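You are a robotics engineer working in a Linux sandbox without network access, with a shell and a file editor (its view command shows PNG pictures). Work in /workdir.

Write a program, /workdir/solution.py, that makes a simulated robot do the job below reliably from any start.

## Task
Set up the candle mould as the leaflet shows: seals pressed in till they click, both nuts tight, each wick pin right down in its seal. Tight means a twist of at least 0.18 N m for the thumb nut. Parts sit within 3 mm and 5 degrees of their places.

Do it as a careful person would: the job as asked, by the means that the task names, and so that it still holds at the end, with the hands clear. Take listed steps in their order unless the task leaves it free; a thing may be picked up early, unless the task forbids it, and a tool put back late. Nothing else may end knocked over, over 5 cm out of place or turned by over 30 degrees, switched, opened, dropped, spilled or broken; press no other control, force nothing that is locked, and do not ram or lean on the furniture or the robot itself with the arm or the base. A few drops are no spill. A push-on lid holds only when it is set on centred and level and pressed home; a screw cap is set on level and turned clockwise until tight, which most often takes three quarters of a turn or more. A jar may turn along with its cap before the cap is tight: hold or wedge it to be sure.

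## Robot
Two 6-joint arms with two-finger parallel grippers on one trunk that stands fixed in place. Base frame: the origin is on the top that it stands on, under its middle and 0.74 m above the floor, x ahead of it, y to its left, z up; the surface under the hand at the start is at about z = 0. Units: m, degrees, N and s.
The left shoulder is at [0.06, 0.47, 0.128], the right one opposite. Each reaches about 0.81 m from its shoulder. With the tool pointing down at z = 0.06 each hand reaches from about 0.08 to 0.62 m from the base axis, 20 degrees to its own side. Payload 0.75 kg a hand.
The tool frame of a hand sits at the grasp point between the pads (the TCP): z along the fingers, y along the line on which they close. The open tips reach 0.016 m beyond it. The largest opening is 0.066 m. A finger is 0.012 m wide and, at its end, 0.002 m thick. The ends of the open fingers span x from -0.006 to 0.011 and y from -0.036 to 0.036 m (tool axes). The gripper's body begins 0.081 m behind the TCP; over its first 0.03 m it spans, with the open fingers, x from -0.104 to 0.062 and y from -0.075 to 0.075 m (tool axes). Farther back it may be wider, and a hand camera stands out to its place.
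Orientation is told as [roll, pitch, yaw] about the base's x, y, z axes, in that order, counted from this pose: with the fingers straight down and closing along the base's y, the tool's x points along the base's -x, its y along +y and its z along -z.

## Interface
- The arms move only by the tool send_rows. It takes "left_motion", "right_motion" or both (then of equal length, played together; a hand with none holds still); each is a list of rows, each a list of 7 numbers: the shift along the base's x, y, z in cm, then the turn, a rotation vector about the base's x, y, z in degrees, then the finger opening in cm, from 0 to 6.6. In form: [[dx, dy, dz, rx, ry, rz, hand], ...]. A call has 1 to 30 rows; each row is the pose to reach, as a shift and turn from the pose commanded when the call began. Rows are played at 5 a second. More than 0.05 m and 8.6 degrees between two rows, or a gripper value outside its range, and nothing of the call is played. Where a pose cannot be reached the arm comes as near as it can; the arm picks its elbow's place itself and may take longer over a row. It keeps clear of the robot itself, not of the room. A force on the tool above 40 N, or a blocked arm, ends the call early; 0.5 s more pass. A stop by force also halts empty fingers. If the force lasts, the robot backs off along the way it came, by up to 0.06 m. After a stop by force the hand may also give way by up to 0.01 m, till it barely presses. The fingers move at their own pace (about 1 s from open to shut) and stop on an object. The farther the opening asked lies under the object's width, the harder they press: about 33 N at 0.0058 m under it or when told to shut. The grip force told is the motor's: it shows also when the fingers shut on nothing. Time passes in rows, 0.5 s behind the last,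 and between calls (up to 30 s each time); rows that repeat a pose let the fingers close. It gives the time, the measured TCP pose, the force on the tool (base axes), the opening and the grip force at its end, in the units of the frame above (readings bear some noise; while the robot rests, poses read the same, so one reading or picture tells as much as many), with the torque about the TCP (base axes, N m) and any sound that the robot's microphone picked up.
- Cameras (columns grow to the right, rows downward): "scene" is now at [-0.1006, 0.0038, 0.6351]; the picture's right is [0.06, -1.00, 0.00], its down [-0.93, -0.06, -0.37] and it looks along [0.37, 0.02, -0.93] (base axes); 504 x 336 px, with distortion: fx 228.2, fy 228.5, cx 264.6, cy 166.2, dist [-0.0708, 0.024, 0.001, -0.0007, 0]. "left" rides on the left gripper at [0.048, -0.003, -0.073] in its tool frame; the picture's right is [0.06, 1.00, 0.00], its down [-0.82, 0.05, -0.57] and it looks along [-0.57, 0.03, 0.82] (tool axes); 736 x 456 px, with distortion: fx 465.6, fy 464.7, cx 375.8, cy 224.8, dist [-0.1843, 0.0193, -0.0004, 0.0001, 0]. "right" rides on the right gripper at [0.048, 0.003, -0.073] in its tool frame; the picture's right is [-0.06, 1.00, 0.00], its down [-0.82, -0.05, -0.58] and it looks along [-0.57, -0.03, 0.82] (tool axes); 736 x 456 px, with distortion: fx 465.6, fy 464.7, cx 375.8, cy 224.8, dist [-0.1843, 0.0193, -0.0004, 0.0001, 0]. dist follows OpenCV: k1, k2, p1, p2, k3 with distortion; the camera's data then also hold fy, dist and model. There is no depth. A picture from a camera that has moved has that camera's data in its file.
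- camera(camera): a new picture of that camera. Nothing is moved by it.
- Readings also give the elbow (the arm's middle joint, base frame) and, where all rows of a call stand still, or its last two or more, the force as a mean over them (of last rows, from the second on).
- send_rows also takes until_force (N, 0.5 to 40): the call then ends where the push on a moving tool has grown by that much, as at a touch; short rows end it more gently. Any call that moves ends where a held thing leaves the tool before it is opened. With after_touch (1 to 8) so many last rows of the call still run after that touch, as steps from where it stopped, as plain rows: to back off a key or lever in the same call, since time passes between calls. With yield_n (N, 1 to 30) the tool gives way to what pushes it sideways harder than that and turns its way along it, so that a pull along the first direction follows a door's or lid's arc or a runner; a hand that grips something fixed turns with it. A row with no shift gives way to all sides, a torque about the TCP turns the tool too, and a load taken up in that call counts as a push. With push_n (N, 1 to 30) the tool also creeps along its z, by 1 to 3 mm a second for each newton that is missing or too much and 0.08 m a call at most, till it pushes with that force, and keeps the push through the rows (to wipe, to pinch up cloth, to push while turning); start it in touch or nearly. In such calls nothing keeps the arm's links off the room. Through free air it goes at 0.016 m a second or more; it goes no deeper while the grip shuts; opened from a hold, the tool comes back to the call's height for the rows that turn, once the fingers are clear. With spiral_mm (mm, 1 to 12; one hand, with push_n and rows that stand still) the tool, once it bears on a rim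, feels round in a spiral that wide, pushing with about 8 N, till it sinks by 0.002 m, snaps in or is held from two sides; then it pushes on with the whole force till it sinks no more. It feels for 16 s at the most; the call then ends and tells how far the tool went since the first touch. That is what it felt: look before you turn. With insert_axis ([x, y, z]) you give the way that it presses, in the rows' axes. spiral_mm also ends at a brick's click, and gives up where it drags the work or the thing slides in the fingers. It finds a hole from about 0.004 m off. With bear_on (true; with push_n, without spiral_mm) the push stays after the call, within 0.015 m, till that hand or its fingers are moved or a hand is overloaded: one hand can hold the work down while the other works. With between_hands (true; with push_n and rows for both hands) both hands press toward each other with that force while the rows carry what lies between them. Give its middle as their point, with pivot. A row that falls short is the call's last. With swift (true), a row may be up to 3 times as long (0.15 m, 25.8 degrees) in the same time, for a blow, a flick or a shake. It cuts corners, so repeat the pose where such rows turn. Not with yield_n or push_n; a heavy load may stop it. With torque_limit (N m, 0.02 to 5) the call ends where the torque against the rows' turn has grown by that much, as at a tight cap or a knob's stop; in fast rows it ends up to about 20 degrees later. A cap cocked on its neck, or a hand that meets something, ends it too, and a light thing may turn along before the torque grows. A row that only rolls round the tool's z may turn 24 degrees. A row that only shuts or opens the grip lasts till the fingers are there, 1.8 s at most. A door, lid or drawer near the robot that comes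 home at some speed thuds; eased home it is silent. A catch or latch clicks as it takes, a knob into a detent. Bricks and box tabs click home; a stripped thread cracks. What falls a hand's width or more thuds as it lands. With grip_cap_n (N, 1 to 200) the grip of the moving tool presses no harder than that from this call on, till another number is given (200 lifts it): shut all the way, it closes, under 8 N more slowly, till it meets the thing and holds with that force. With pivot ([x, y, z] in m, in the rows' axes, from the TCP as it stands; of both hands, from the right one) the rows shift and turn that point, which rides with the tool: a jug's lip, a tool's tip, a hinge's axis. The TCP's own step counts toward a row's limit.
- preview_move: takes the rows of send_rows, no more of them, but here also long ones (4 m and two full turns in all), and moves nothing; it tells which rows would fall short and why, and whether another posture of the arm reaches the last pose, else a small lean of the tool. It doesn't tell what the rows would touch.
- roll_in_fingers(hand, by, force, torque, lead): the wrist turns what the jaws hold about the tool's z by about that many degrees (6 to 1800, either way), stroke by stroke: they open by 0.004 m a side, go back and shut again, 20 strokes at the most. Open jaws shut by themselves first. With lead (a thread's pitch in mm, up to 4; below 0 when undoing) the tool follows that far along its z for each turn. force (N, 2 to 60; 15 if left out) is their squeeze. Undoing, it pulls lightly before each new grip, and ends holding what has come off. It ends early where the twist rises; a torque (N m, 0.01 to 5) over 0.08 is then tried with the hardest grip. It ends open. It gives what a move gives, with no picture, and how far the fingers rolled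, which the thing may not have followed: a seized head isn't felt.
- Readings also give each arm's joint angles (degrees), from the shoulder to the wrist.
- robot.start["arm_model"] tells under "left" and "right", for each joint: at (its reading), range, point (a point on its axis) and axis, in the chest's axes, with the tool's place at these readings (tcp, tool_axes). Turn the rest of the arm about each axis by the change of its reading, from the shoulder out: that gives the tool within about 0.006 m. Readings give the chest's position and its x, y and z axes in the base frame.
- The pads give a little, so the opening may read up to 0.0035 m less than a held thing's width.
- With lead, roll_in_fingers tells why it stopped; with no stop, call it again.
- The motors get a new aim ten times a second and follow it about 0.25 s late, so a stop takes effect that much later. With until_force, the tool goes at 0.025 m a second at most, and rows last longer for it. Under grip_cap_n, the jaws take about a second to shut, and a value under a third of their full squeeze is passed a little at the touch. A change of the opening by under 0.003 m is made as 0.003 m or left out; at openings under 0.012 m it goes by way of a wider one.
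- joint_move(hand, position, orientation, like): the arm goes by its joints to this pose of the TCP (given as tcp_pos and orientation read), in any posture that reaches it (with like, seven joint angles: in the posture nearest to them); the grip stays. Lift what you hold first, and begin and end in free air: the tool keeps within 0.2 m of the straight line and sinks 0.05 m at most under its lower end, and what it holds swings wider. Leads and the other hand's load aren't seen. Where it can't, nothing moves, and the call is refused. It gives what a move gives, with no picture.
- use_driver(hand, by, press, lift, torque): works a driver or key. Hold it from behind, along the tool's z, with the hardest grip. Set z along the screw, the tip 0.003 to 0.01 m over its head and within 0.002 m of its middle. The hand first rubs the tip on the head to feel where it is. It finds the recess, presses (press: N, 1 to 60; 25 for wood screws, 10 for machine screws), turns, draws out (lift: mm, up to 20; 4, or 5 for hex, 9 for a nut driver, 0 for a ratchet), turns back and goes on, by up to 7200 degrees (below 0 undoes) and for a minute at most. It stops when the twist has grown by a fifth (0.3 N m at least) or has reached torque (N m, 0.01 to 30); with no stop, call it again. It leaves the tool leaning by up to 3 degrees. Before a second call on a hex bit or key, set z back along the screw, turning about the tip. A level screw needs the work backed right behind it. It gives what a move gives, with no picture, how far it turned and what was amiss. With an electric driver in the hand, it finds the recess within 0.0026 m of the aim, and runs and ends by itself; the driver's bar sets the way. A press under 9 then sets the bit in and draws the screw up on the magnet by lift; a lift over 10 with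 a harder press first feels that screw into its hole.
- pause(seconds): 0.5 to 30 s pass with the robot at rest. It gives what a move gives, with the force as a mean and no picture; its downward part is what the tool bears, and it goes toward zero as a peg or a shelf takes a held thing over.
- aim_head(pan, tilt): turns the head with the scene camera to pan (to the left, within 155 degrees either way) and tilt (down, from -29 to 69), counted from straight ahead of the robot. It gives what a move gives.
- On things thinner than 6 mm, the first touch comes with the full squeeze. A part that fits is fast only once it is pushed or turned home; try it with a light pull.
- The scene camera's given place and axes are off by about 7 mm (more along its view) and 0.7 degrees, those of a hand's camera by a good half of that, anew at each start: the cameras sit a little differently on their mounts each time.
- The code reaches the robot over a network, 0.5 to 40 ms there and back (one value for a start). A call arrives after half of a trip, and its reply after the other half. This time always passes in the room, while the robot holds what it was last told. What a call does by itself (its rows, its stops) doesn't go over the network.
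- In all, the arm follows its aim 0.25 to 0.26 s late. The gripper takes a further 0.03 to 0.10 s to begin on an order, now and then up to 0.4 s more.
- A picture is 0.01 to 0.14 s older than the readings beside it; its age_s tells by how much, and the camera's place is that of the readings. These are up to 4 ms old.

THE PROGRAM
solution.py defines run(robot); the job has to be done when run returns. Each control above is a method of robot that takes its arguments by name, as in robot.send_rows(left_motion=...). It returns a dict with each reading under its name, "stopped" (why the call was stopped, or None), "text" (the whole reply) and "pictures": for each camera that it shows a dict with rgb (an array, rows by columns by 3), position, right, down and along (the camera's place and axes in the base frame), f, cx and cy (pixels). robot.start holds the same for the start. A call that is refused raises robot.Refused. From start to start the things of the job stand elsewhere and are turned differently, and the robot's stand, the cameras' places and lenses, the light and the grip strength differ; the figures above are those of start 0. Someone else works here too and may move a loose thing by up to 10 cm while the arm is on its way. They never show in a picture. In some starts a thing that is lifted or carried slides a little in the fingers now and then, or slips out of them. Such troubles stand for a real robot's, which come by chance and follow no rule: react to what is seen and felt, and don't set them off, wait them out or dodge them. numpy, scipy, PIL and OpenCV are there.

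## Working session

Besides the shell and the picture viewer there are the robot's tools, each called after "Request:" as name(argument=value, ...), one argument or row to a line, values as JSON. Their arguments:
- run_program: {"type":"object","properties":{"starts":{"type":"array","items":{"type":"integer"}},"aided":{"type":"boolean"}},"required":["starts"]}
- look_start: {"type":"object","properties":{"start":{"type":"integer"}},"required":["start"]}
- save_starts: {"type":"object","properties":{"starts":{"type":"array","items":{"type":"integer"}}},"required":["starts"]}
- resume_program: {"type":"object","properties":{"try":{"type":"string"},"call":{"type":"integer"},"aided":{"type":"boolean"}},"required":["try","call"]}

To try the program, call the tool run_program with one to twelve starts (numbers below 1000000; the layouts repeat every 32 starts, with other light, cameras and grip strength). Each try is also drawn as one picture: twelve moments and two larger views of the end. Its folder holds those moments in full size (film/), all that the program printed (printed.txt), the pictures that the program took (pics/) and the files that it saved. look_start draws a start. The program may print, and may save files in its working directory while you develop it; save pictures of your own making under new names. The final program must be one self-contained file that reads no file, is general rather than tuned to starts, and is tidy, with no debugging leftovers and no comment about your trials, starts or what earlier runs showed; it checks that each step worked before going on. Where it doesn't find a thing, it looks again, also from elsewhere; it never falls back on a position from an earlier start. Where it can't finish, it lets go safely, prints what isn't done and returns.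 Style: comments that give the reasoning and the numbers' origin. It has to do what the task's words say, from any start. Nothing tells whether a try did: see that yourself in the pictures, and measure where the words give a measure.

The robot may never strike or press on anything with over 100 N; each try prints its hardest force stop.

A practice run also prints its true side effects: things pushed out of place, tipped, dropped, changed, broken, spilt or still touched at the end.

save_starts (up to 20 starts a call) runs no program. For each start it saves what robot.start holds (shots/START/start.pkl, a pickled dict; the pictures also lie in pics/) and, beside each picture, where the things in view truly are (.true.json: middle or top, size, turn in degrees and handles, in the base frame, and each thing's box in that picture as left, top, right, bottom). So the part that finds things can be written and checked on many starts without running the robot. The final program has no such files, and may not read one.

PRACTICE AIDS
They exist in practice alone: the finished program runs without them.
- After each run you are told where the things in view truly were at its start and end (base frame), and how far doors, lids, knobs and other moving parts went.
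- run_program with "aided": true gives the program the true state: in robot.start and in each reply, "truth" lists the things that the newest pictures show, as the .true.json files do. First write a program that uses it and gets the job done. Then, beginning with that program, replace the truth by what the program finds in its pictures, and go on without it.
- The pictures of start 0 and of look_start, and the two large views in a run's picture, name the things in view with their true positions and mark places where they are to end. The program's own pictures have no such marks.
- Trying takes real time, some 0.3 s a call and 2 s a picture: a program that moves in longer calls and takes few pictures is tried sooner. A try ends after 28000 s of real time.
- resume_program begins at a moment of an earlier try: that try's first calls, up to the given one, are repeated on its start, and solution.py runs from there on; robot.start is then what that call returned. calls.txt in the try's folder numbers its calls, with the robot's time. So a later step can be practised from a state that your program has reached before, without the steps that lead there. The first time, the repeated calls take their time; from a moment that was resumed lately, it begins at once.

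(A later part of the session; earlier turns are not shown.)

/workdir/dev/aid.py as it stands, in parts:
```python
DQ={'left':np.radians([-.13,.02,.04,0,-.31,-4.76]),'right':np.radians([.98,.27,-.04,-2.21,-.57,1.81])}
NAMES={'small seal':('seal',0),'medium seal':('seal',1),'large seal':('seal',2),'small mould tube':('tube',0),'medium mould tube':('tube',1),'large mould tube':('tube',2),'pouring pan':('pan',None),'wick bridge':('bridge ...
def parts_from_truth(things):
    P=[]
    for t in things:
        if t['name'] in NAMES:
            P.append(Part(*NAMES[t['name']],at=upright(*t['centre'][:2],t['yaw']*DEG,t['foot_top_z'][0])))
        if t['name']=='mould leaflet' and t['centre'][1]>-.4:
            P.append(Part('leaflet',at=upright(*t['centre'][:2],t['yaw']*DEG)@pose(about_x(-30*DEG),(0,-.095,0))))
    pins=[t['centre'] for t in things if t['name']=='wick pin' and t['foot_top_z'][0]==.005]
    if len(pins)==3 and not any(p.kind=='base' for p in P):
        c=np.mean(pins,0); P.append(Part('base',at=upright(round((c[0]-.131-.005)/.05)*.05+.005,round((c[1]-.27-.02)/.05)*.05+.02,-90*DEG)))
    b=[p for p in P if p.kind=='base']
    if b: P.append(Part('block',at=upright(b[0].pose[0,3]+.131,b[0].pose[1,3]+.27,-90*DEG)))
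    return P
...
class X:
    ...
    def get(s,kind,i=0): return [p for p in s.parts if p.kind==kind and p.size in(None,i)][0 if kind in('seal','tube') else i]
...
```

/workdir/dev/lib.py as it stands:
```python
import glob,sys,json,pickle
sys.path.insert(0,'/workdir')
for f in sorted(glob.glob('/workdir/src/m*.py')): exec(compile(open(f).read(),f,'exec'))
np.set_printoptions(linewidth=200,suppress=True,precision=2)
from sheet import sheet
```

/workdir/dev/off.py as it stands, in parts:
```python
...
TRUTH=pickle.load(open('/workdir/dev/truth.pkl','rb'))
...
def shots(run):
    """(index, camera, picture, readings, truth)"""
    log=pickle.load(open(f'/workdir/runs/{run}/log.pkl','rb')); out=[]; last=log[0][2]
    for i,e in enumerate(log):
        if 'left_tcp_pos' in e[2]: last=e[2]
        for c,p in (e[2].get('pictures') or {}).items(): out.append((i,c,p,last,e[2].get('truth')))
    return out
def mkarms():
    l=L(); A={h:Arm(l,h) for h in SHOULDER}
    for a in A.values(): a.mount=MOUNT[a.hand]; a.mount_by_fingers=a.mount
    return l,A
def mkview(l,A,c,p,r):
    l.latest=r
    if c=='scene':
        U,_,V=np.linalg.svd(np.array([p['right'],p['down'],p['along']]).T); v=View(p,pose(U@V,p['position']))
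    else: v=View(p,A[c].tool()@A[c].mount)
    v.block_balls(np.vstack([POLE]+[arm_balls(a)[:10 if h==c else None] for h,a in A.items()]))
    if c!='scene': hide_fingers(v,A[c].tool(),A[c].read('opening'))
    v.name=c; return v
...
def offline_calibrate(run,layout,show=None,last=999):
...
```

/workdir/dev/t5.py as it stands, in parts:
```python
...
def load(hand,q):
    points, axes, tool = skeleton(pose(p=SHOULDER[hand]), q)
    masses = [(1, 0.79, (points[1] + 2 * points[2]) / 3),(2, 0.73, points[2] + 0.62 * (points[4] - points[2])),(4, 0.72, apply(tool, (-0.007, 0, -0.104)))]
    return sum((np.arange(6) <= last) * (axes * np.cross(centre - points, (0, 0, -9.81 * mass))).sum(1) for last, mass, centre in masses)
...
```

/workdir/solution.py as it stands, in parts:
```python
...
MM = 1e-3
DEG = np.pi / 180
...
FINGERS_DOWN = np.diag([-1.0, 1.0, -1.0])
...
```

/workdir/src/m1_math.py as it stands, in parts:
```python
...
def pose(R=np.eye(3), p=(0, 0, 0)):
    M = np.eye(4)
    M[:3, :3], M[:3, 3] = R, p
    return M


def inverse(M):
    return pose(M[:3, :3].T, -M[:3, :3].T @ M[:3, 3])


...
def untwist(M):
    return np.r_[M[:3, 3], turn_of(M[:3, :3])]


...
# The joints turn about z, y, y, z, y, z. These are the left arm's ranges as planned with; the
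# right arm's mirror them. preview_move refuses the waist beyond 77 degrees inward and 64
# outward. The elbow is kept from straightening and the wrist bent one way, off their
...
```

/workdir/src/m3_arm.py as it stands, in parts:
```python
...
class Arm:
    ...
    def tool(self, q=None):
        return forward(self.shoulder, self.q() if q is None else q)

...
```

View /workdir/v/a.png

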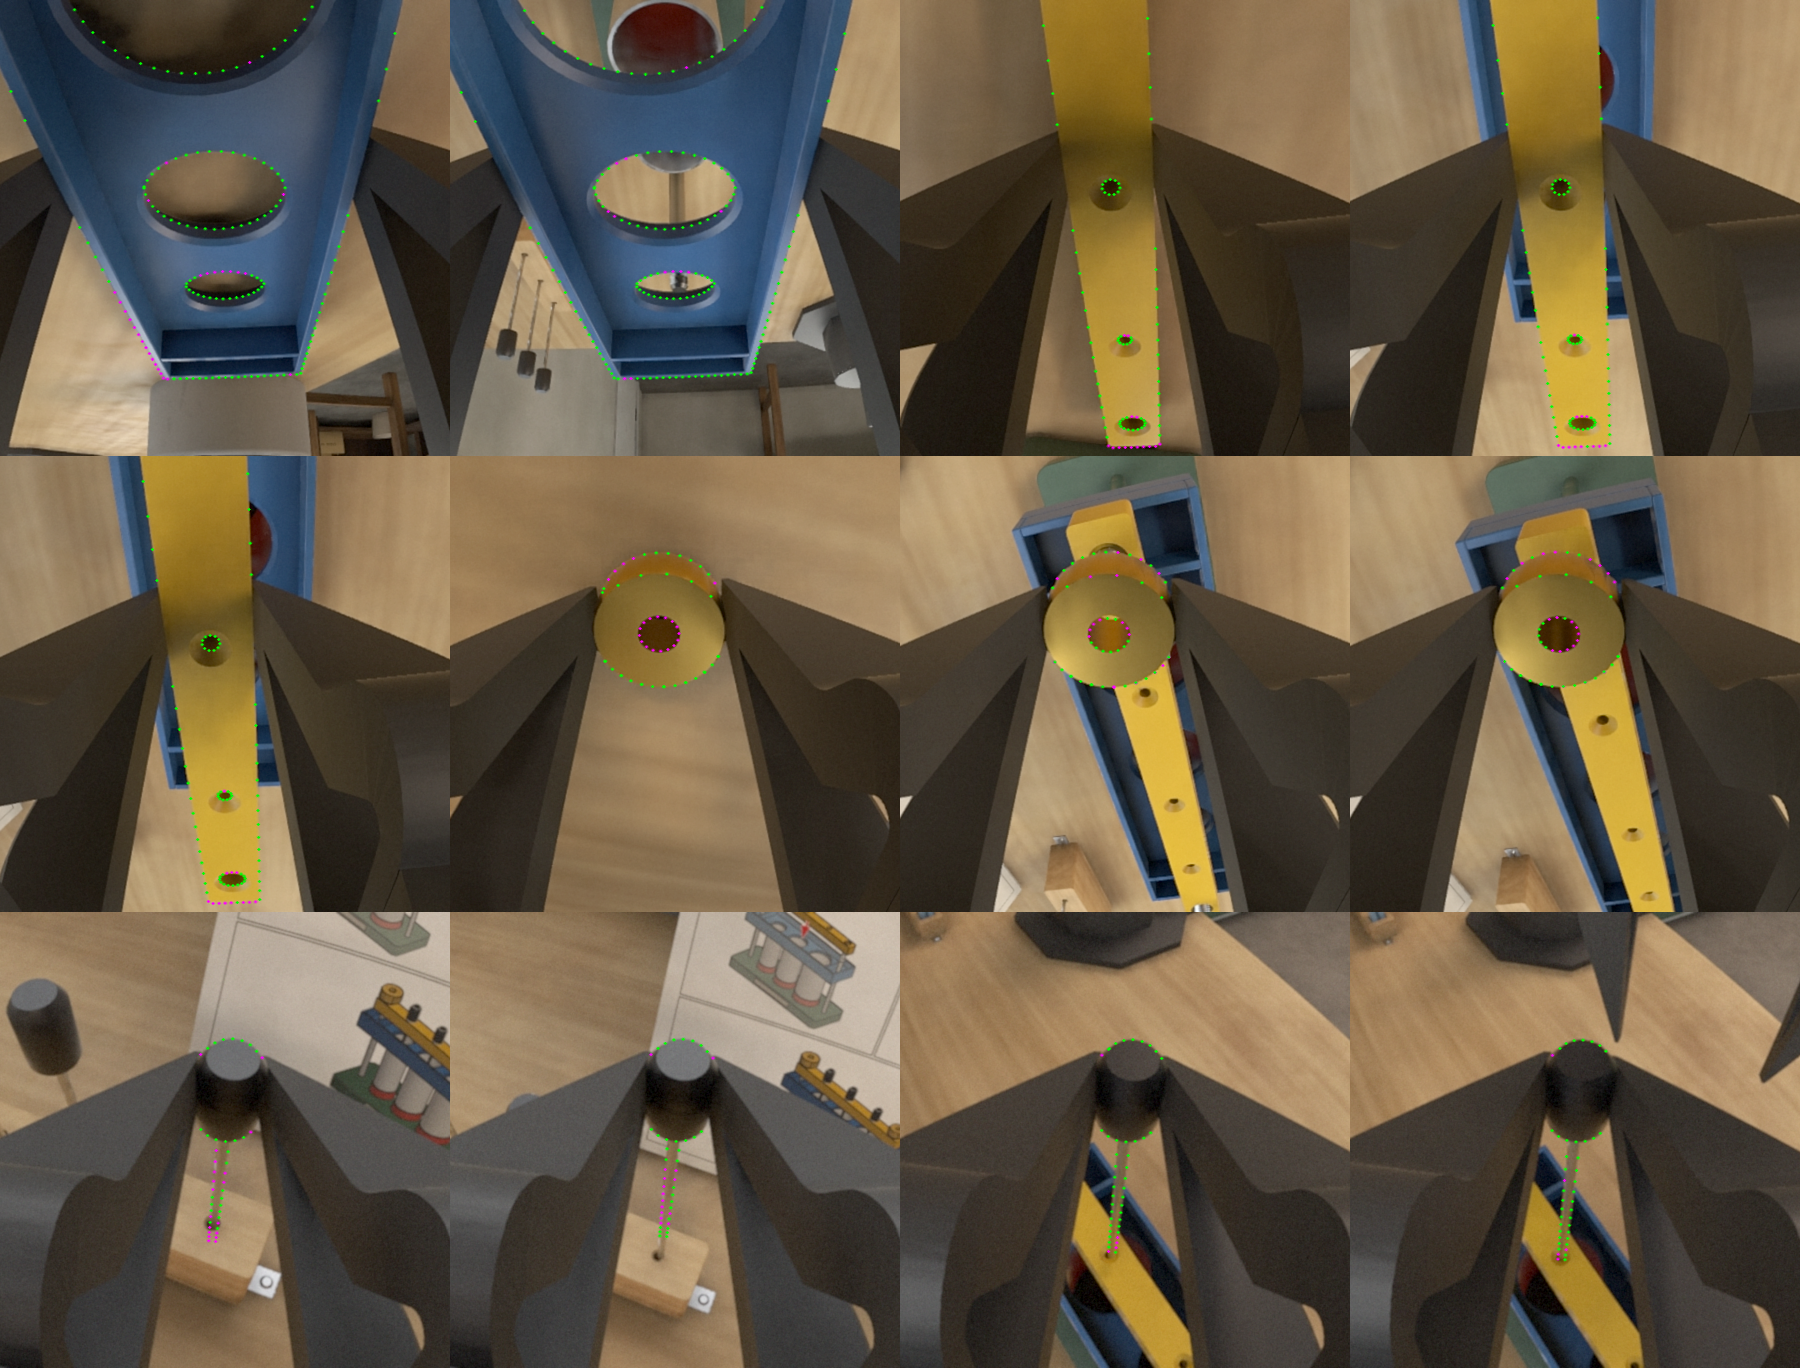

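```bash
cd /workdir/dev && cat probe3.py | head -40; python3 - <<'E'
from off import *
names={}
for s in range(32):
    th=TRUTH[s]; pins=[t['centre'] for t in th if t['name']=='wick pin']; b=np.mean(pins,0)[:2]-(.131,.27)
    for t in th:
        if t['name'] not in NAMES and not (t['name']=='mould leaflet' and t['centre'][1]>-.4): names.setdefault(t['name'],[]).append((*(np.array(t['centre'][:2])-b).round(2),t['size'],t['yaw']))
for k,v in names.items(): print(k,len(v),v[:3])
import glob
for f in glob.glob('/workdir/runs/020*/log.pkl'):
    log=pickle.load(open(f,'rb'))
    for e in log:
        T=e[2].get('truth')
        if T:
            for t in (T if isinstance(T,list) else T['things']):
                if 'leaflet' in t['name'] and t['centre'][1]<-.4 or t['name'] not in NAMES and t['name'] not in names and t['name']!='mould leaflet': names[t['name']]=1; print(f[14:26],t)
    break
S=shots('020_start0'); l,A=mkarms(); G={}
for i,c,p,r,_ in S:
    if c=='scene': continue
    l.latest=r; U,_,V=np.linalg.svd(np.array([p['right'],p['down'],p['along']]).T); m=inverse(A[c].tool())@pose(U@V,p['position']); G.setdefault(c,m); d=untwist(inverse(G[c])@m); print(i,c,d[:3]/MM,d[3:]/DEG,p['age_s'] if 'age_s' in p else '')
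for f in glob.glob('/workdir/runs/01[0-2]*/log.pkl'):
    log=pickle.load(open(f,'rb')); seen=set()
    for e in log:
        if e[0]=='preview_move':
            k=re.sub(r'[-\d.]+','#',e[2].get('text','')) if (re:=__import__('re')) else 0
            if k not in seen and len(seen)<6: seen.add(k); print(len(list(e[1].values())[0]),e[2])
E
```

```text
from lib import *
S=pickle.load(open('probe.pkl','rb')); room=Room([]); body=Body(OPEN)
sg=lambda h:np.sign(SHOULDER[h][1])
w=np.array([q[0]*sg(h)/DEG for h,q,b in S]); b=np.array([s[2] for s in S]); c=np.array([room.clearance(h,q,body) for h,q,_ in S])
print('ok range',w[b==0].min(),w[b==0].max(), np.sort(w[(b==1)&(c>.035)&(w<0)])[-3:])
m=(w>-76.5)&(w<60)
for lo in range(-60,41,10): k=m&(c>=lo*MM-1e-6)&(c<(lo+10)*MM-1e-6); print(lo,k.sum(),b[k].sum())
for (h,q,bad),cc,mm in zip(S,c,m):
    if bad and mm and cc>0: print(h,(q/DEG).round(),forward(h,q)[:3,3],round(cc*1000))
TR={}
for s in range(32):
    th=[]
    for cam in('scene','left','right'):
        for t in json.load(open(f'/workdir/shots/{s}/pics/000_{cam}.true.json'))['things']:
            if not any(t['name']==u['name'] and t['centre']==u['centre'] for u in th): th.append(t)
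    TR[s]=th; o=[]
    for t in th:
        if any(k in t['name'] for k in('seal','tube','pan ','pouring','bridge','thumb')):
            x,y=t['centre'][:2]
            d=max((x-.06)*np.cos(14*DEG)+(-.47+y*k)*np.sin(14*DEG) for k in(1,-1) if np.hypot(x-.06,y*k-.47)<.65)
            if d<.0: o.append((t['name'],x,y,t['yaw'],round(d*1000)))
    if o: print(s,o)
pickle.dump(TR,open('truth.pkl','wb'))
amber pane 4 [(np.float64(0.08), np.float64(-0.53), [0.071, 0.003, 0.078], 0.0), (np.float64(0.08), np.float64(-0.58), [0.071, 0.003, 0.078], 0.0), (np.float64(0.08), np.float64(-0.53), [0.071, 0.003, 0.078], 0.0)]
grooved post 16 [(np.float64(-0.05), np.float64(-0.53), [0.016, 0.016, 0.1], 90.0), (np.float64(-0.05), np.float64(-0.53), [0.016, 0.016, 0.1], 90.0), (np.float64(-0.05), np.float64(-0.58), [0.016, 0.016, 0.1], 90.0)]
0 right [0. 0. 0.] [0. 0. 0.] 0.05
0 left [0. 0. 0.] [0. 0. 0.] 0.042
8 left [-0.36  0.11  0.04] [-0.01  0.06  0.01] 0.04
10 left [ 0.06 -0.24 -0.16] [-0.01  0.01  0.01] 0.048
12 left [ 0.6  -1.   -0.59] [-0.06 -0.04 -0.03] 0.045
14 left [ 0.54 -1.47 -0.62] [-0.18  0.02 -0.04] 0.026
16 left [ 0.32 -0.79 -0.68] [-0.16 -0.02 -0.08] 0.035
19 left [-0.6   0.16 -0.4 ] [0.01 0.1  0.02] 0.033
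21 left [-1.15 -0.19 -0.79] [-0.02  0.1   0.05] 0.024
23 left [-1.24 -0.71 -0.59] [-0.12  0.13 -0.03] 0.026
26 right [-0.39  0.17 -0.32] [0.06 0.11 0.02] 0.032
28 right [-0.5  -0.38 -0.31] [-0.08  0.06  0.03] 0.054
31 right [-0.05  0.51 -0.33] [-0.02 -0.1  -0.01] 0.041
33 right [-0.39  0.01 -0.32] [-0.03  0.   -0.01] 0.043
35 right [ 0.01 -0.17 -0.38] [ 0.02 -0.03 -0.05] 0.044
37 right [-0.52  0.21 -0.19] [ 0.01 -0.05 -0.01] 0.027
40 right [-0.49 -0.31 -0.61] [-0.11 -0.    0.03] 0.039
6 {'stopped': None, 'text': "left hand would fall short: row 5, 6 (row 5: the arm would meet the robot's body; short by 0.074 m and 6.0 degrees; no clear posture reaches the last pose from here)", 'left hand would fall short': "row 5, 6 (row 5: the arm would meet the robot's body; short by 0.074 m and 6.0 degrees; no clear posture reaches the last pose from here)", 'pictures': {}}
6 {'stopped': None, 'text': "left hand would fall short: row 3 (row 3: the arm would meet the robot's body; short by 0.006 m and 2.0 degrees; another posture of the arm reaches the last pose)", 'left hand would fall short': "row 3 (row 3: the arm would meet the robot's body; short by 0.006 m and 2.0 degrees; another posture of the arm reaches the last pose)", 'pictures': {}}
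6 {'stopped': None, 'text': 'left hand would fall short: row 3, 4, 5, 6 (row 3: joint 6 at its end (1 is at the shoulder); short by 0.021 m and 52.0 degrees; no clear posture reaches the last pose from here)', 'left hand would fall short': 'row 3, 4, 5, 6 (row 3: joint 6 at its end (1 is at the shoulder); short by 0.021 m and 52.0 degrees; no clear posture reaches the last pose from here)', 'pictures': {}}
6 {'stopped': None, 'text': "left hand would fall short: row 6 (row 6: the arm would meet the robot's body; short by 0.028 m and 3.0 degrees; no clear posture reaches the last pose from here; it does with the tool turned by [-15.0, 1.0, 0.0] degrees about the base axes)", 'left hand would fall short': "row 6 (row 6: the arm would meet the robot's body; short by 0.028 m and 3.0 degrees; no clear posture reaches the last pose from here; it does with the tool turned by [-15.0, 1.0, 0.0] degrees about the base axes)", 'pictures': {}}
6 {'stopped': None, 'text': "left hand would fall short: row 3, 4, 5, 6 (row 3: the arm would meet the robot's body; short by 0.069 m and 157.0 degrees; no clear posture reaches the last pose from here)", 'left hand would fall short': "row 3, 4, 5, 6 (row 3: the arm would meet the robot's body; short by 0.069 m and 157.0 degrees; no clear posture reaches the last pose from here)", 'pictures': {}}
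6 {'stopped': None, 'text': 'every row is in reach', 'every row is in reach': '', 'pictures': {}}
```

```bash
cd /workdir/dev && cat > h3.py <<'E'
import off
from off import *
def given(p):
    U,_,V=np.linalg.svd(np.array([p['right'],p['down'],p['along']]).T); return pose(U@V,p['position'])
def rd(r,h): return pose(Rotation.from_euler("xyz", r[h+"_orientation"], degrees=True).as_matrix()@FINGERS_DOWN, r[h+'_tcp_pos'])
old=shots
def new(run):
    S=old(run); G={c:inverse(rd(r,c))@given(p) for i,c,p,r,_ in S if i==0 and c!='scene'}; out=[]
    for i,c,p,r,T in S:
        if c!='scene':
            M=given(p)@inverse(G[c]); r=dict(r); r[c+'_tcp_pos']=M[:3,3]; r[c+'_orientation']=Rotation.from_matrix(M[:3,:3]@FINGERS_DOWN).as_euler('xyz',degrees=True)
        out.append((i,c,p,r,T))
    return out
for s in (1,4,7,8):
    for f in (old,new):
        off.shots=f; R=offline_calibrate(f'020_start{s}',s); print(s,f.__name__,R[-1],'rms %.2f'%np.sqrt(np.mean(R[-1]**2)))
log=pickle.load(open('/workdir/runs/020_start0/log.pkl','rb'))
print(log[8][2].keys(), {k:v for k,v in log[8][2]['pictures']['left'].items() if k!='rgb'})
for i in (21,22,23,24,25): print(log[i][0],log[i][2].get('time'),log[i][2].get('left_tcp_pos'),log[i][2].get('taken'))
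for i in range(22,40): print(log[i][0],log[i][2].get('time'),log[i][2].get('left_tcp_pos'),log[i][2].get('left_orientation'))
E
python3 h3.py
```

```text
1 shots [0.72 0.9  0.53 0.42 1.03 0.93 0.51 0.57 0.41 0.82] rms 0.72
1 new [0.86 0.8  0.83 0.55 1.55 1.09 0.58 0.7  0.57 0.73] rms 0.87
4 shots [0.48 0.79 0.77 0.97 0.58 0.94 0.91 0.99 0.61 0.48] rms 0.78
4 new [0.99 0.5  1.11 1.25 1.6  1.25 1.06 1.08 1.13 0.72] rms 1.11
7 shots [0.42 0.39 0.48 0.7  1.23 0.94 0.65 0.72 0.56 0.7 ] rms 0.72
7 new [0.7  0.61 0.88 0.78 0.84 0.8  0.87 0.74 0.6  0.78] rms 0.77
8 shots [0.5  0.79 0.5  0.69 0.31 0.74 0.53 0.55 0.48 0.42] rms 0.57
8 new [1.04 0.86 0.81 0.66 0.67 0.75 0.75 0.78 0.62 0.44] rms 0.75
dict_keys(['stopped', 'text', 'taken', 'truth', 'pictures']) {'position': array([0.21, 0.44, 0.38]), 'right': array([-0.06,  1.  ,  0.01]), 'down': array([0.86, 0.05, 0.5 ]), 'along': array([ 0.5 ,  0.04, -0.86]), 'f': 465.6, 'cx': 375.8, 'cy': 224.8, 'fy': 464.7, 'dist': array([-0.18,  0.02, -0.  ,  0.  ,  0.  ]), 'model': 'radial', 'age_s': 0.04}
camera None None 
send_rows 28.8 [0.2243, 0.0467, 0.2307] None
camera None None 
send_rows 32.9 [0.3004, 0.47, 0.3188] None
send_rows 35.2 [0.3001, 0.4703, 0.3197] None
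send_rows 28.8 [0.2243, 0.0467, 0.2307] [0.4, 45.0, 80.2]
camera None None None
send_rows 32.9 [0.3004, 0.47, 0.3188] [0.0, -0.1, 0.0]
send_rows 35.2 [0.3001, 0.4703, 0.3197] [0.0, -0.2, 0.1]
camera None None None
send_rows 37.7 [0.3, 0.4704, 0.3202] [0.0, -0.3, 0.1]
camera None None None
send_rows 42.6 [0.3001, 0.4705, 0.3206] [0.1, -0.4, 0.1]
send_rows 44.3 [0.3, 0.4706, 0.3209] [0.1, -0.4, 0.1]
camera None None None
send_rows 47.0 [0.2999, 0.4706, 0.3211] [0.1, -0.5, 0.1]
camera None None None
send_rows 49.3 [0.2998, 0.4705, 0.3215] [0.1, -0.5, 0.1]
camera None None None
send_rows 52.9 [0.2996, 0.4706, 0.3217] [0.1, -0.5, 0.2]
camera None None None
send_rows 57.7 [0.2995, 0.4707, 0.322] [0.1, -0.6, 0.2]
send_rows 62.0 [0.2995, 0.4708, 0.3221] [0.1, -0.6, 0.2]
```

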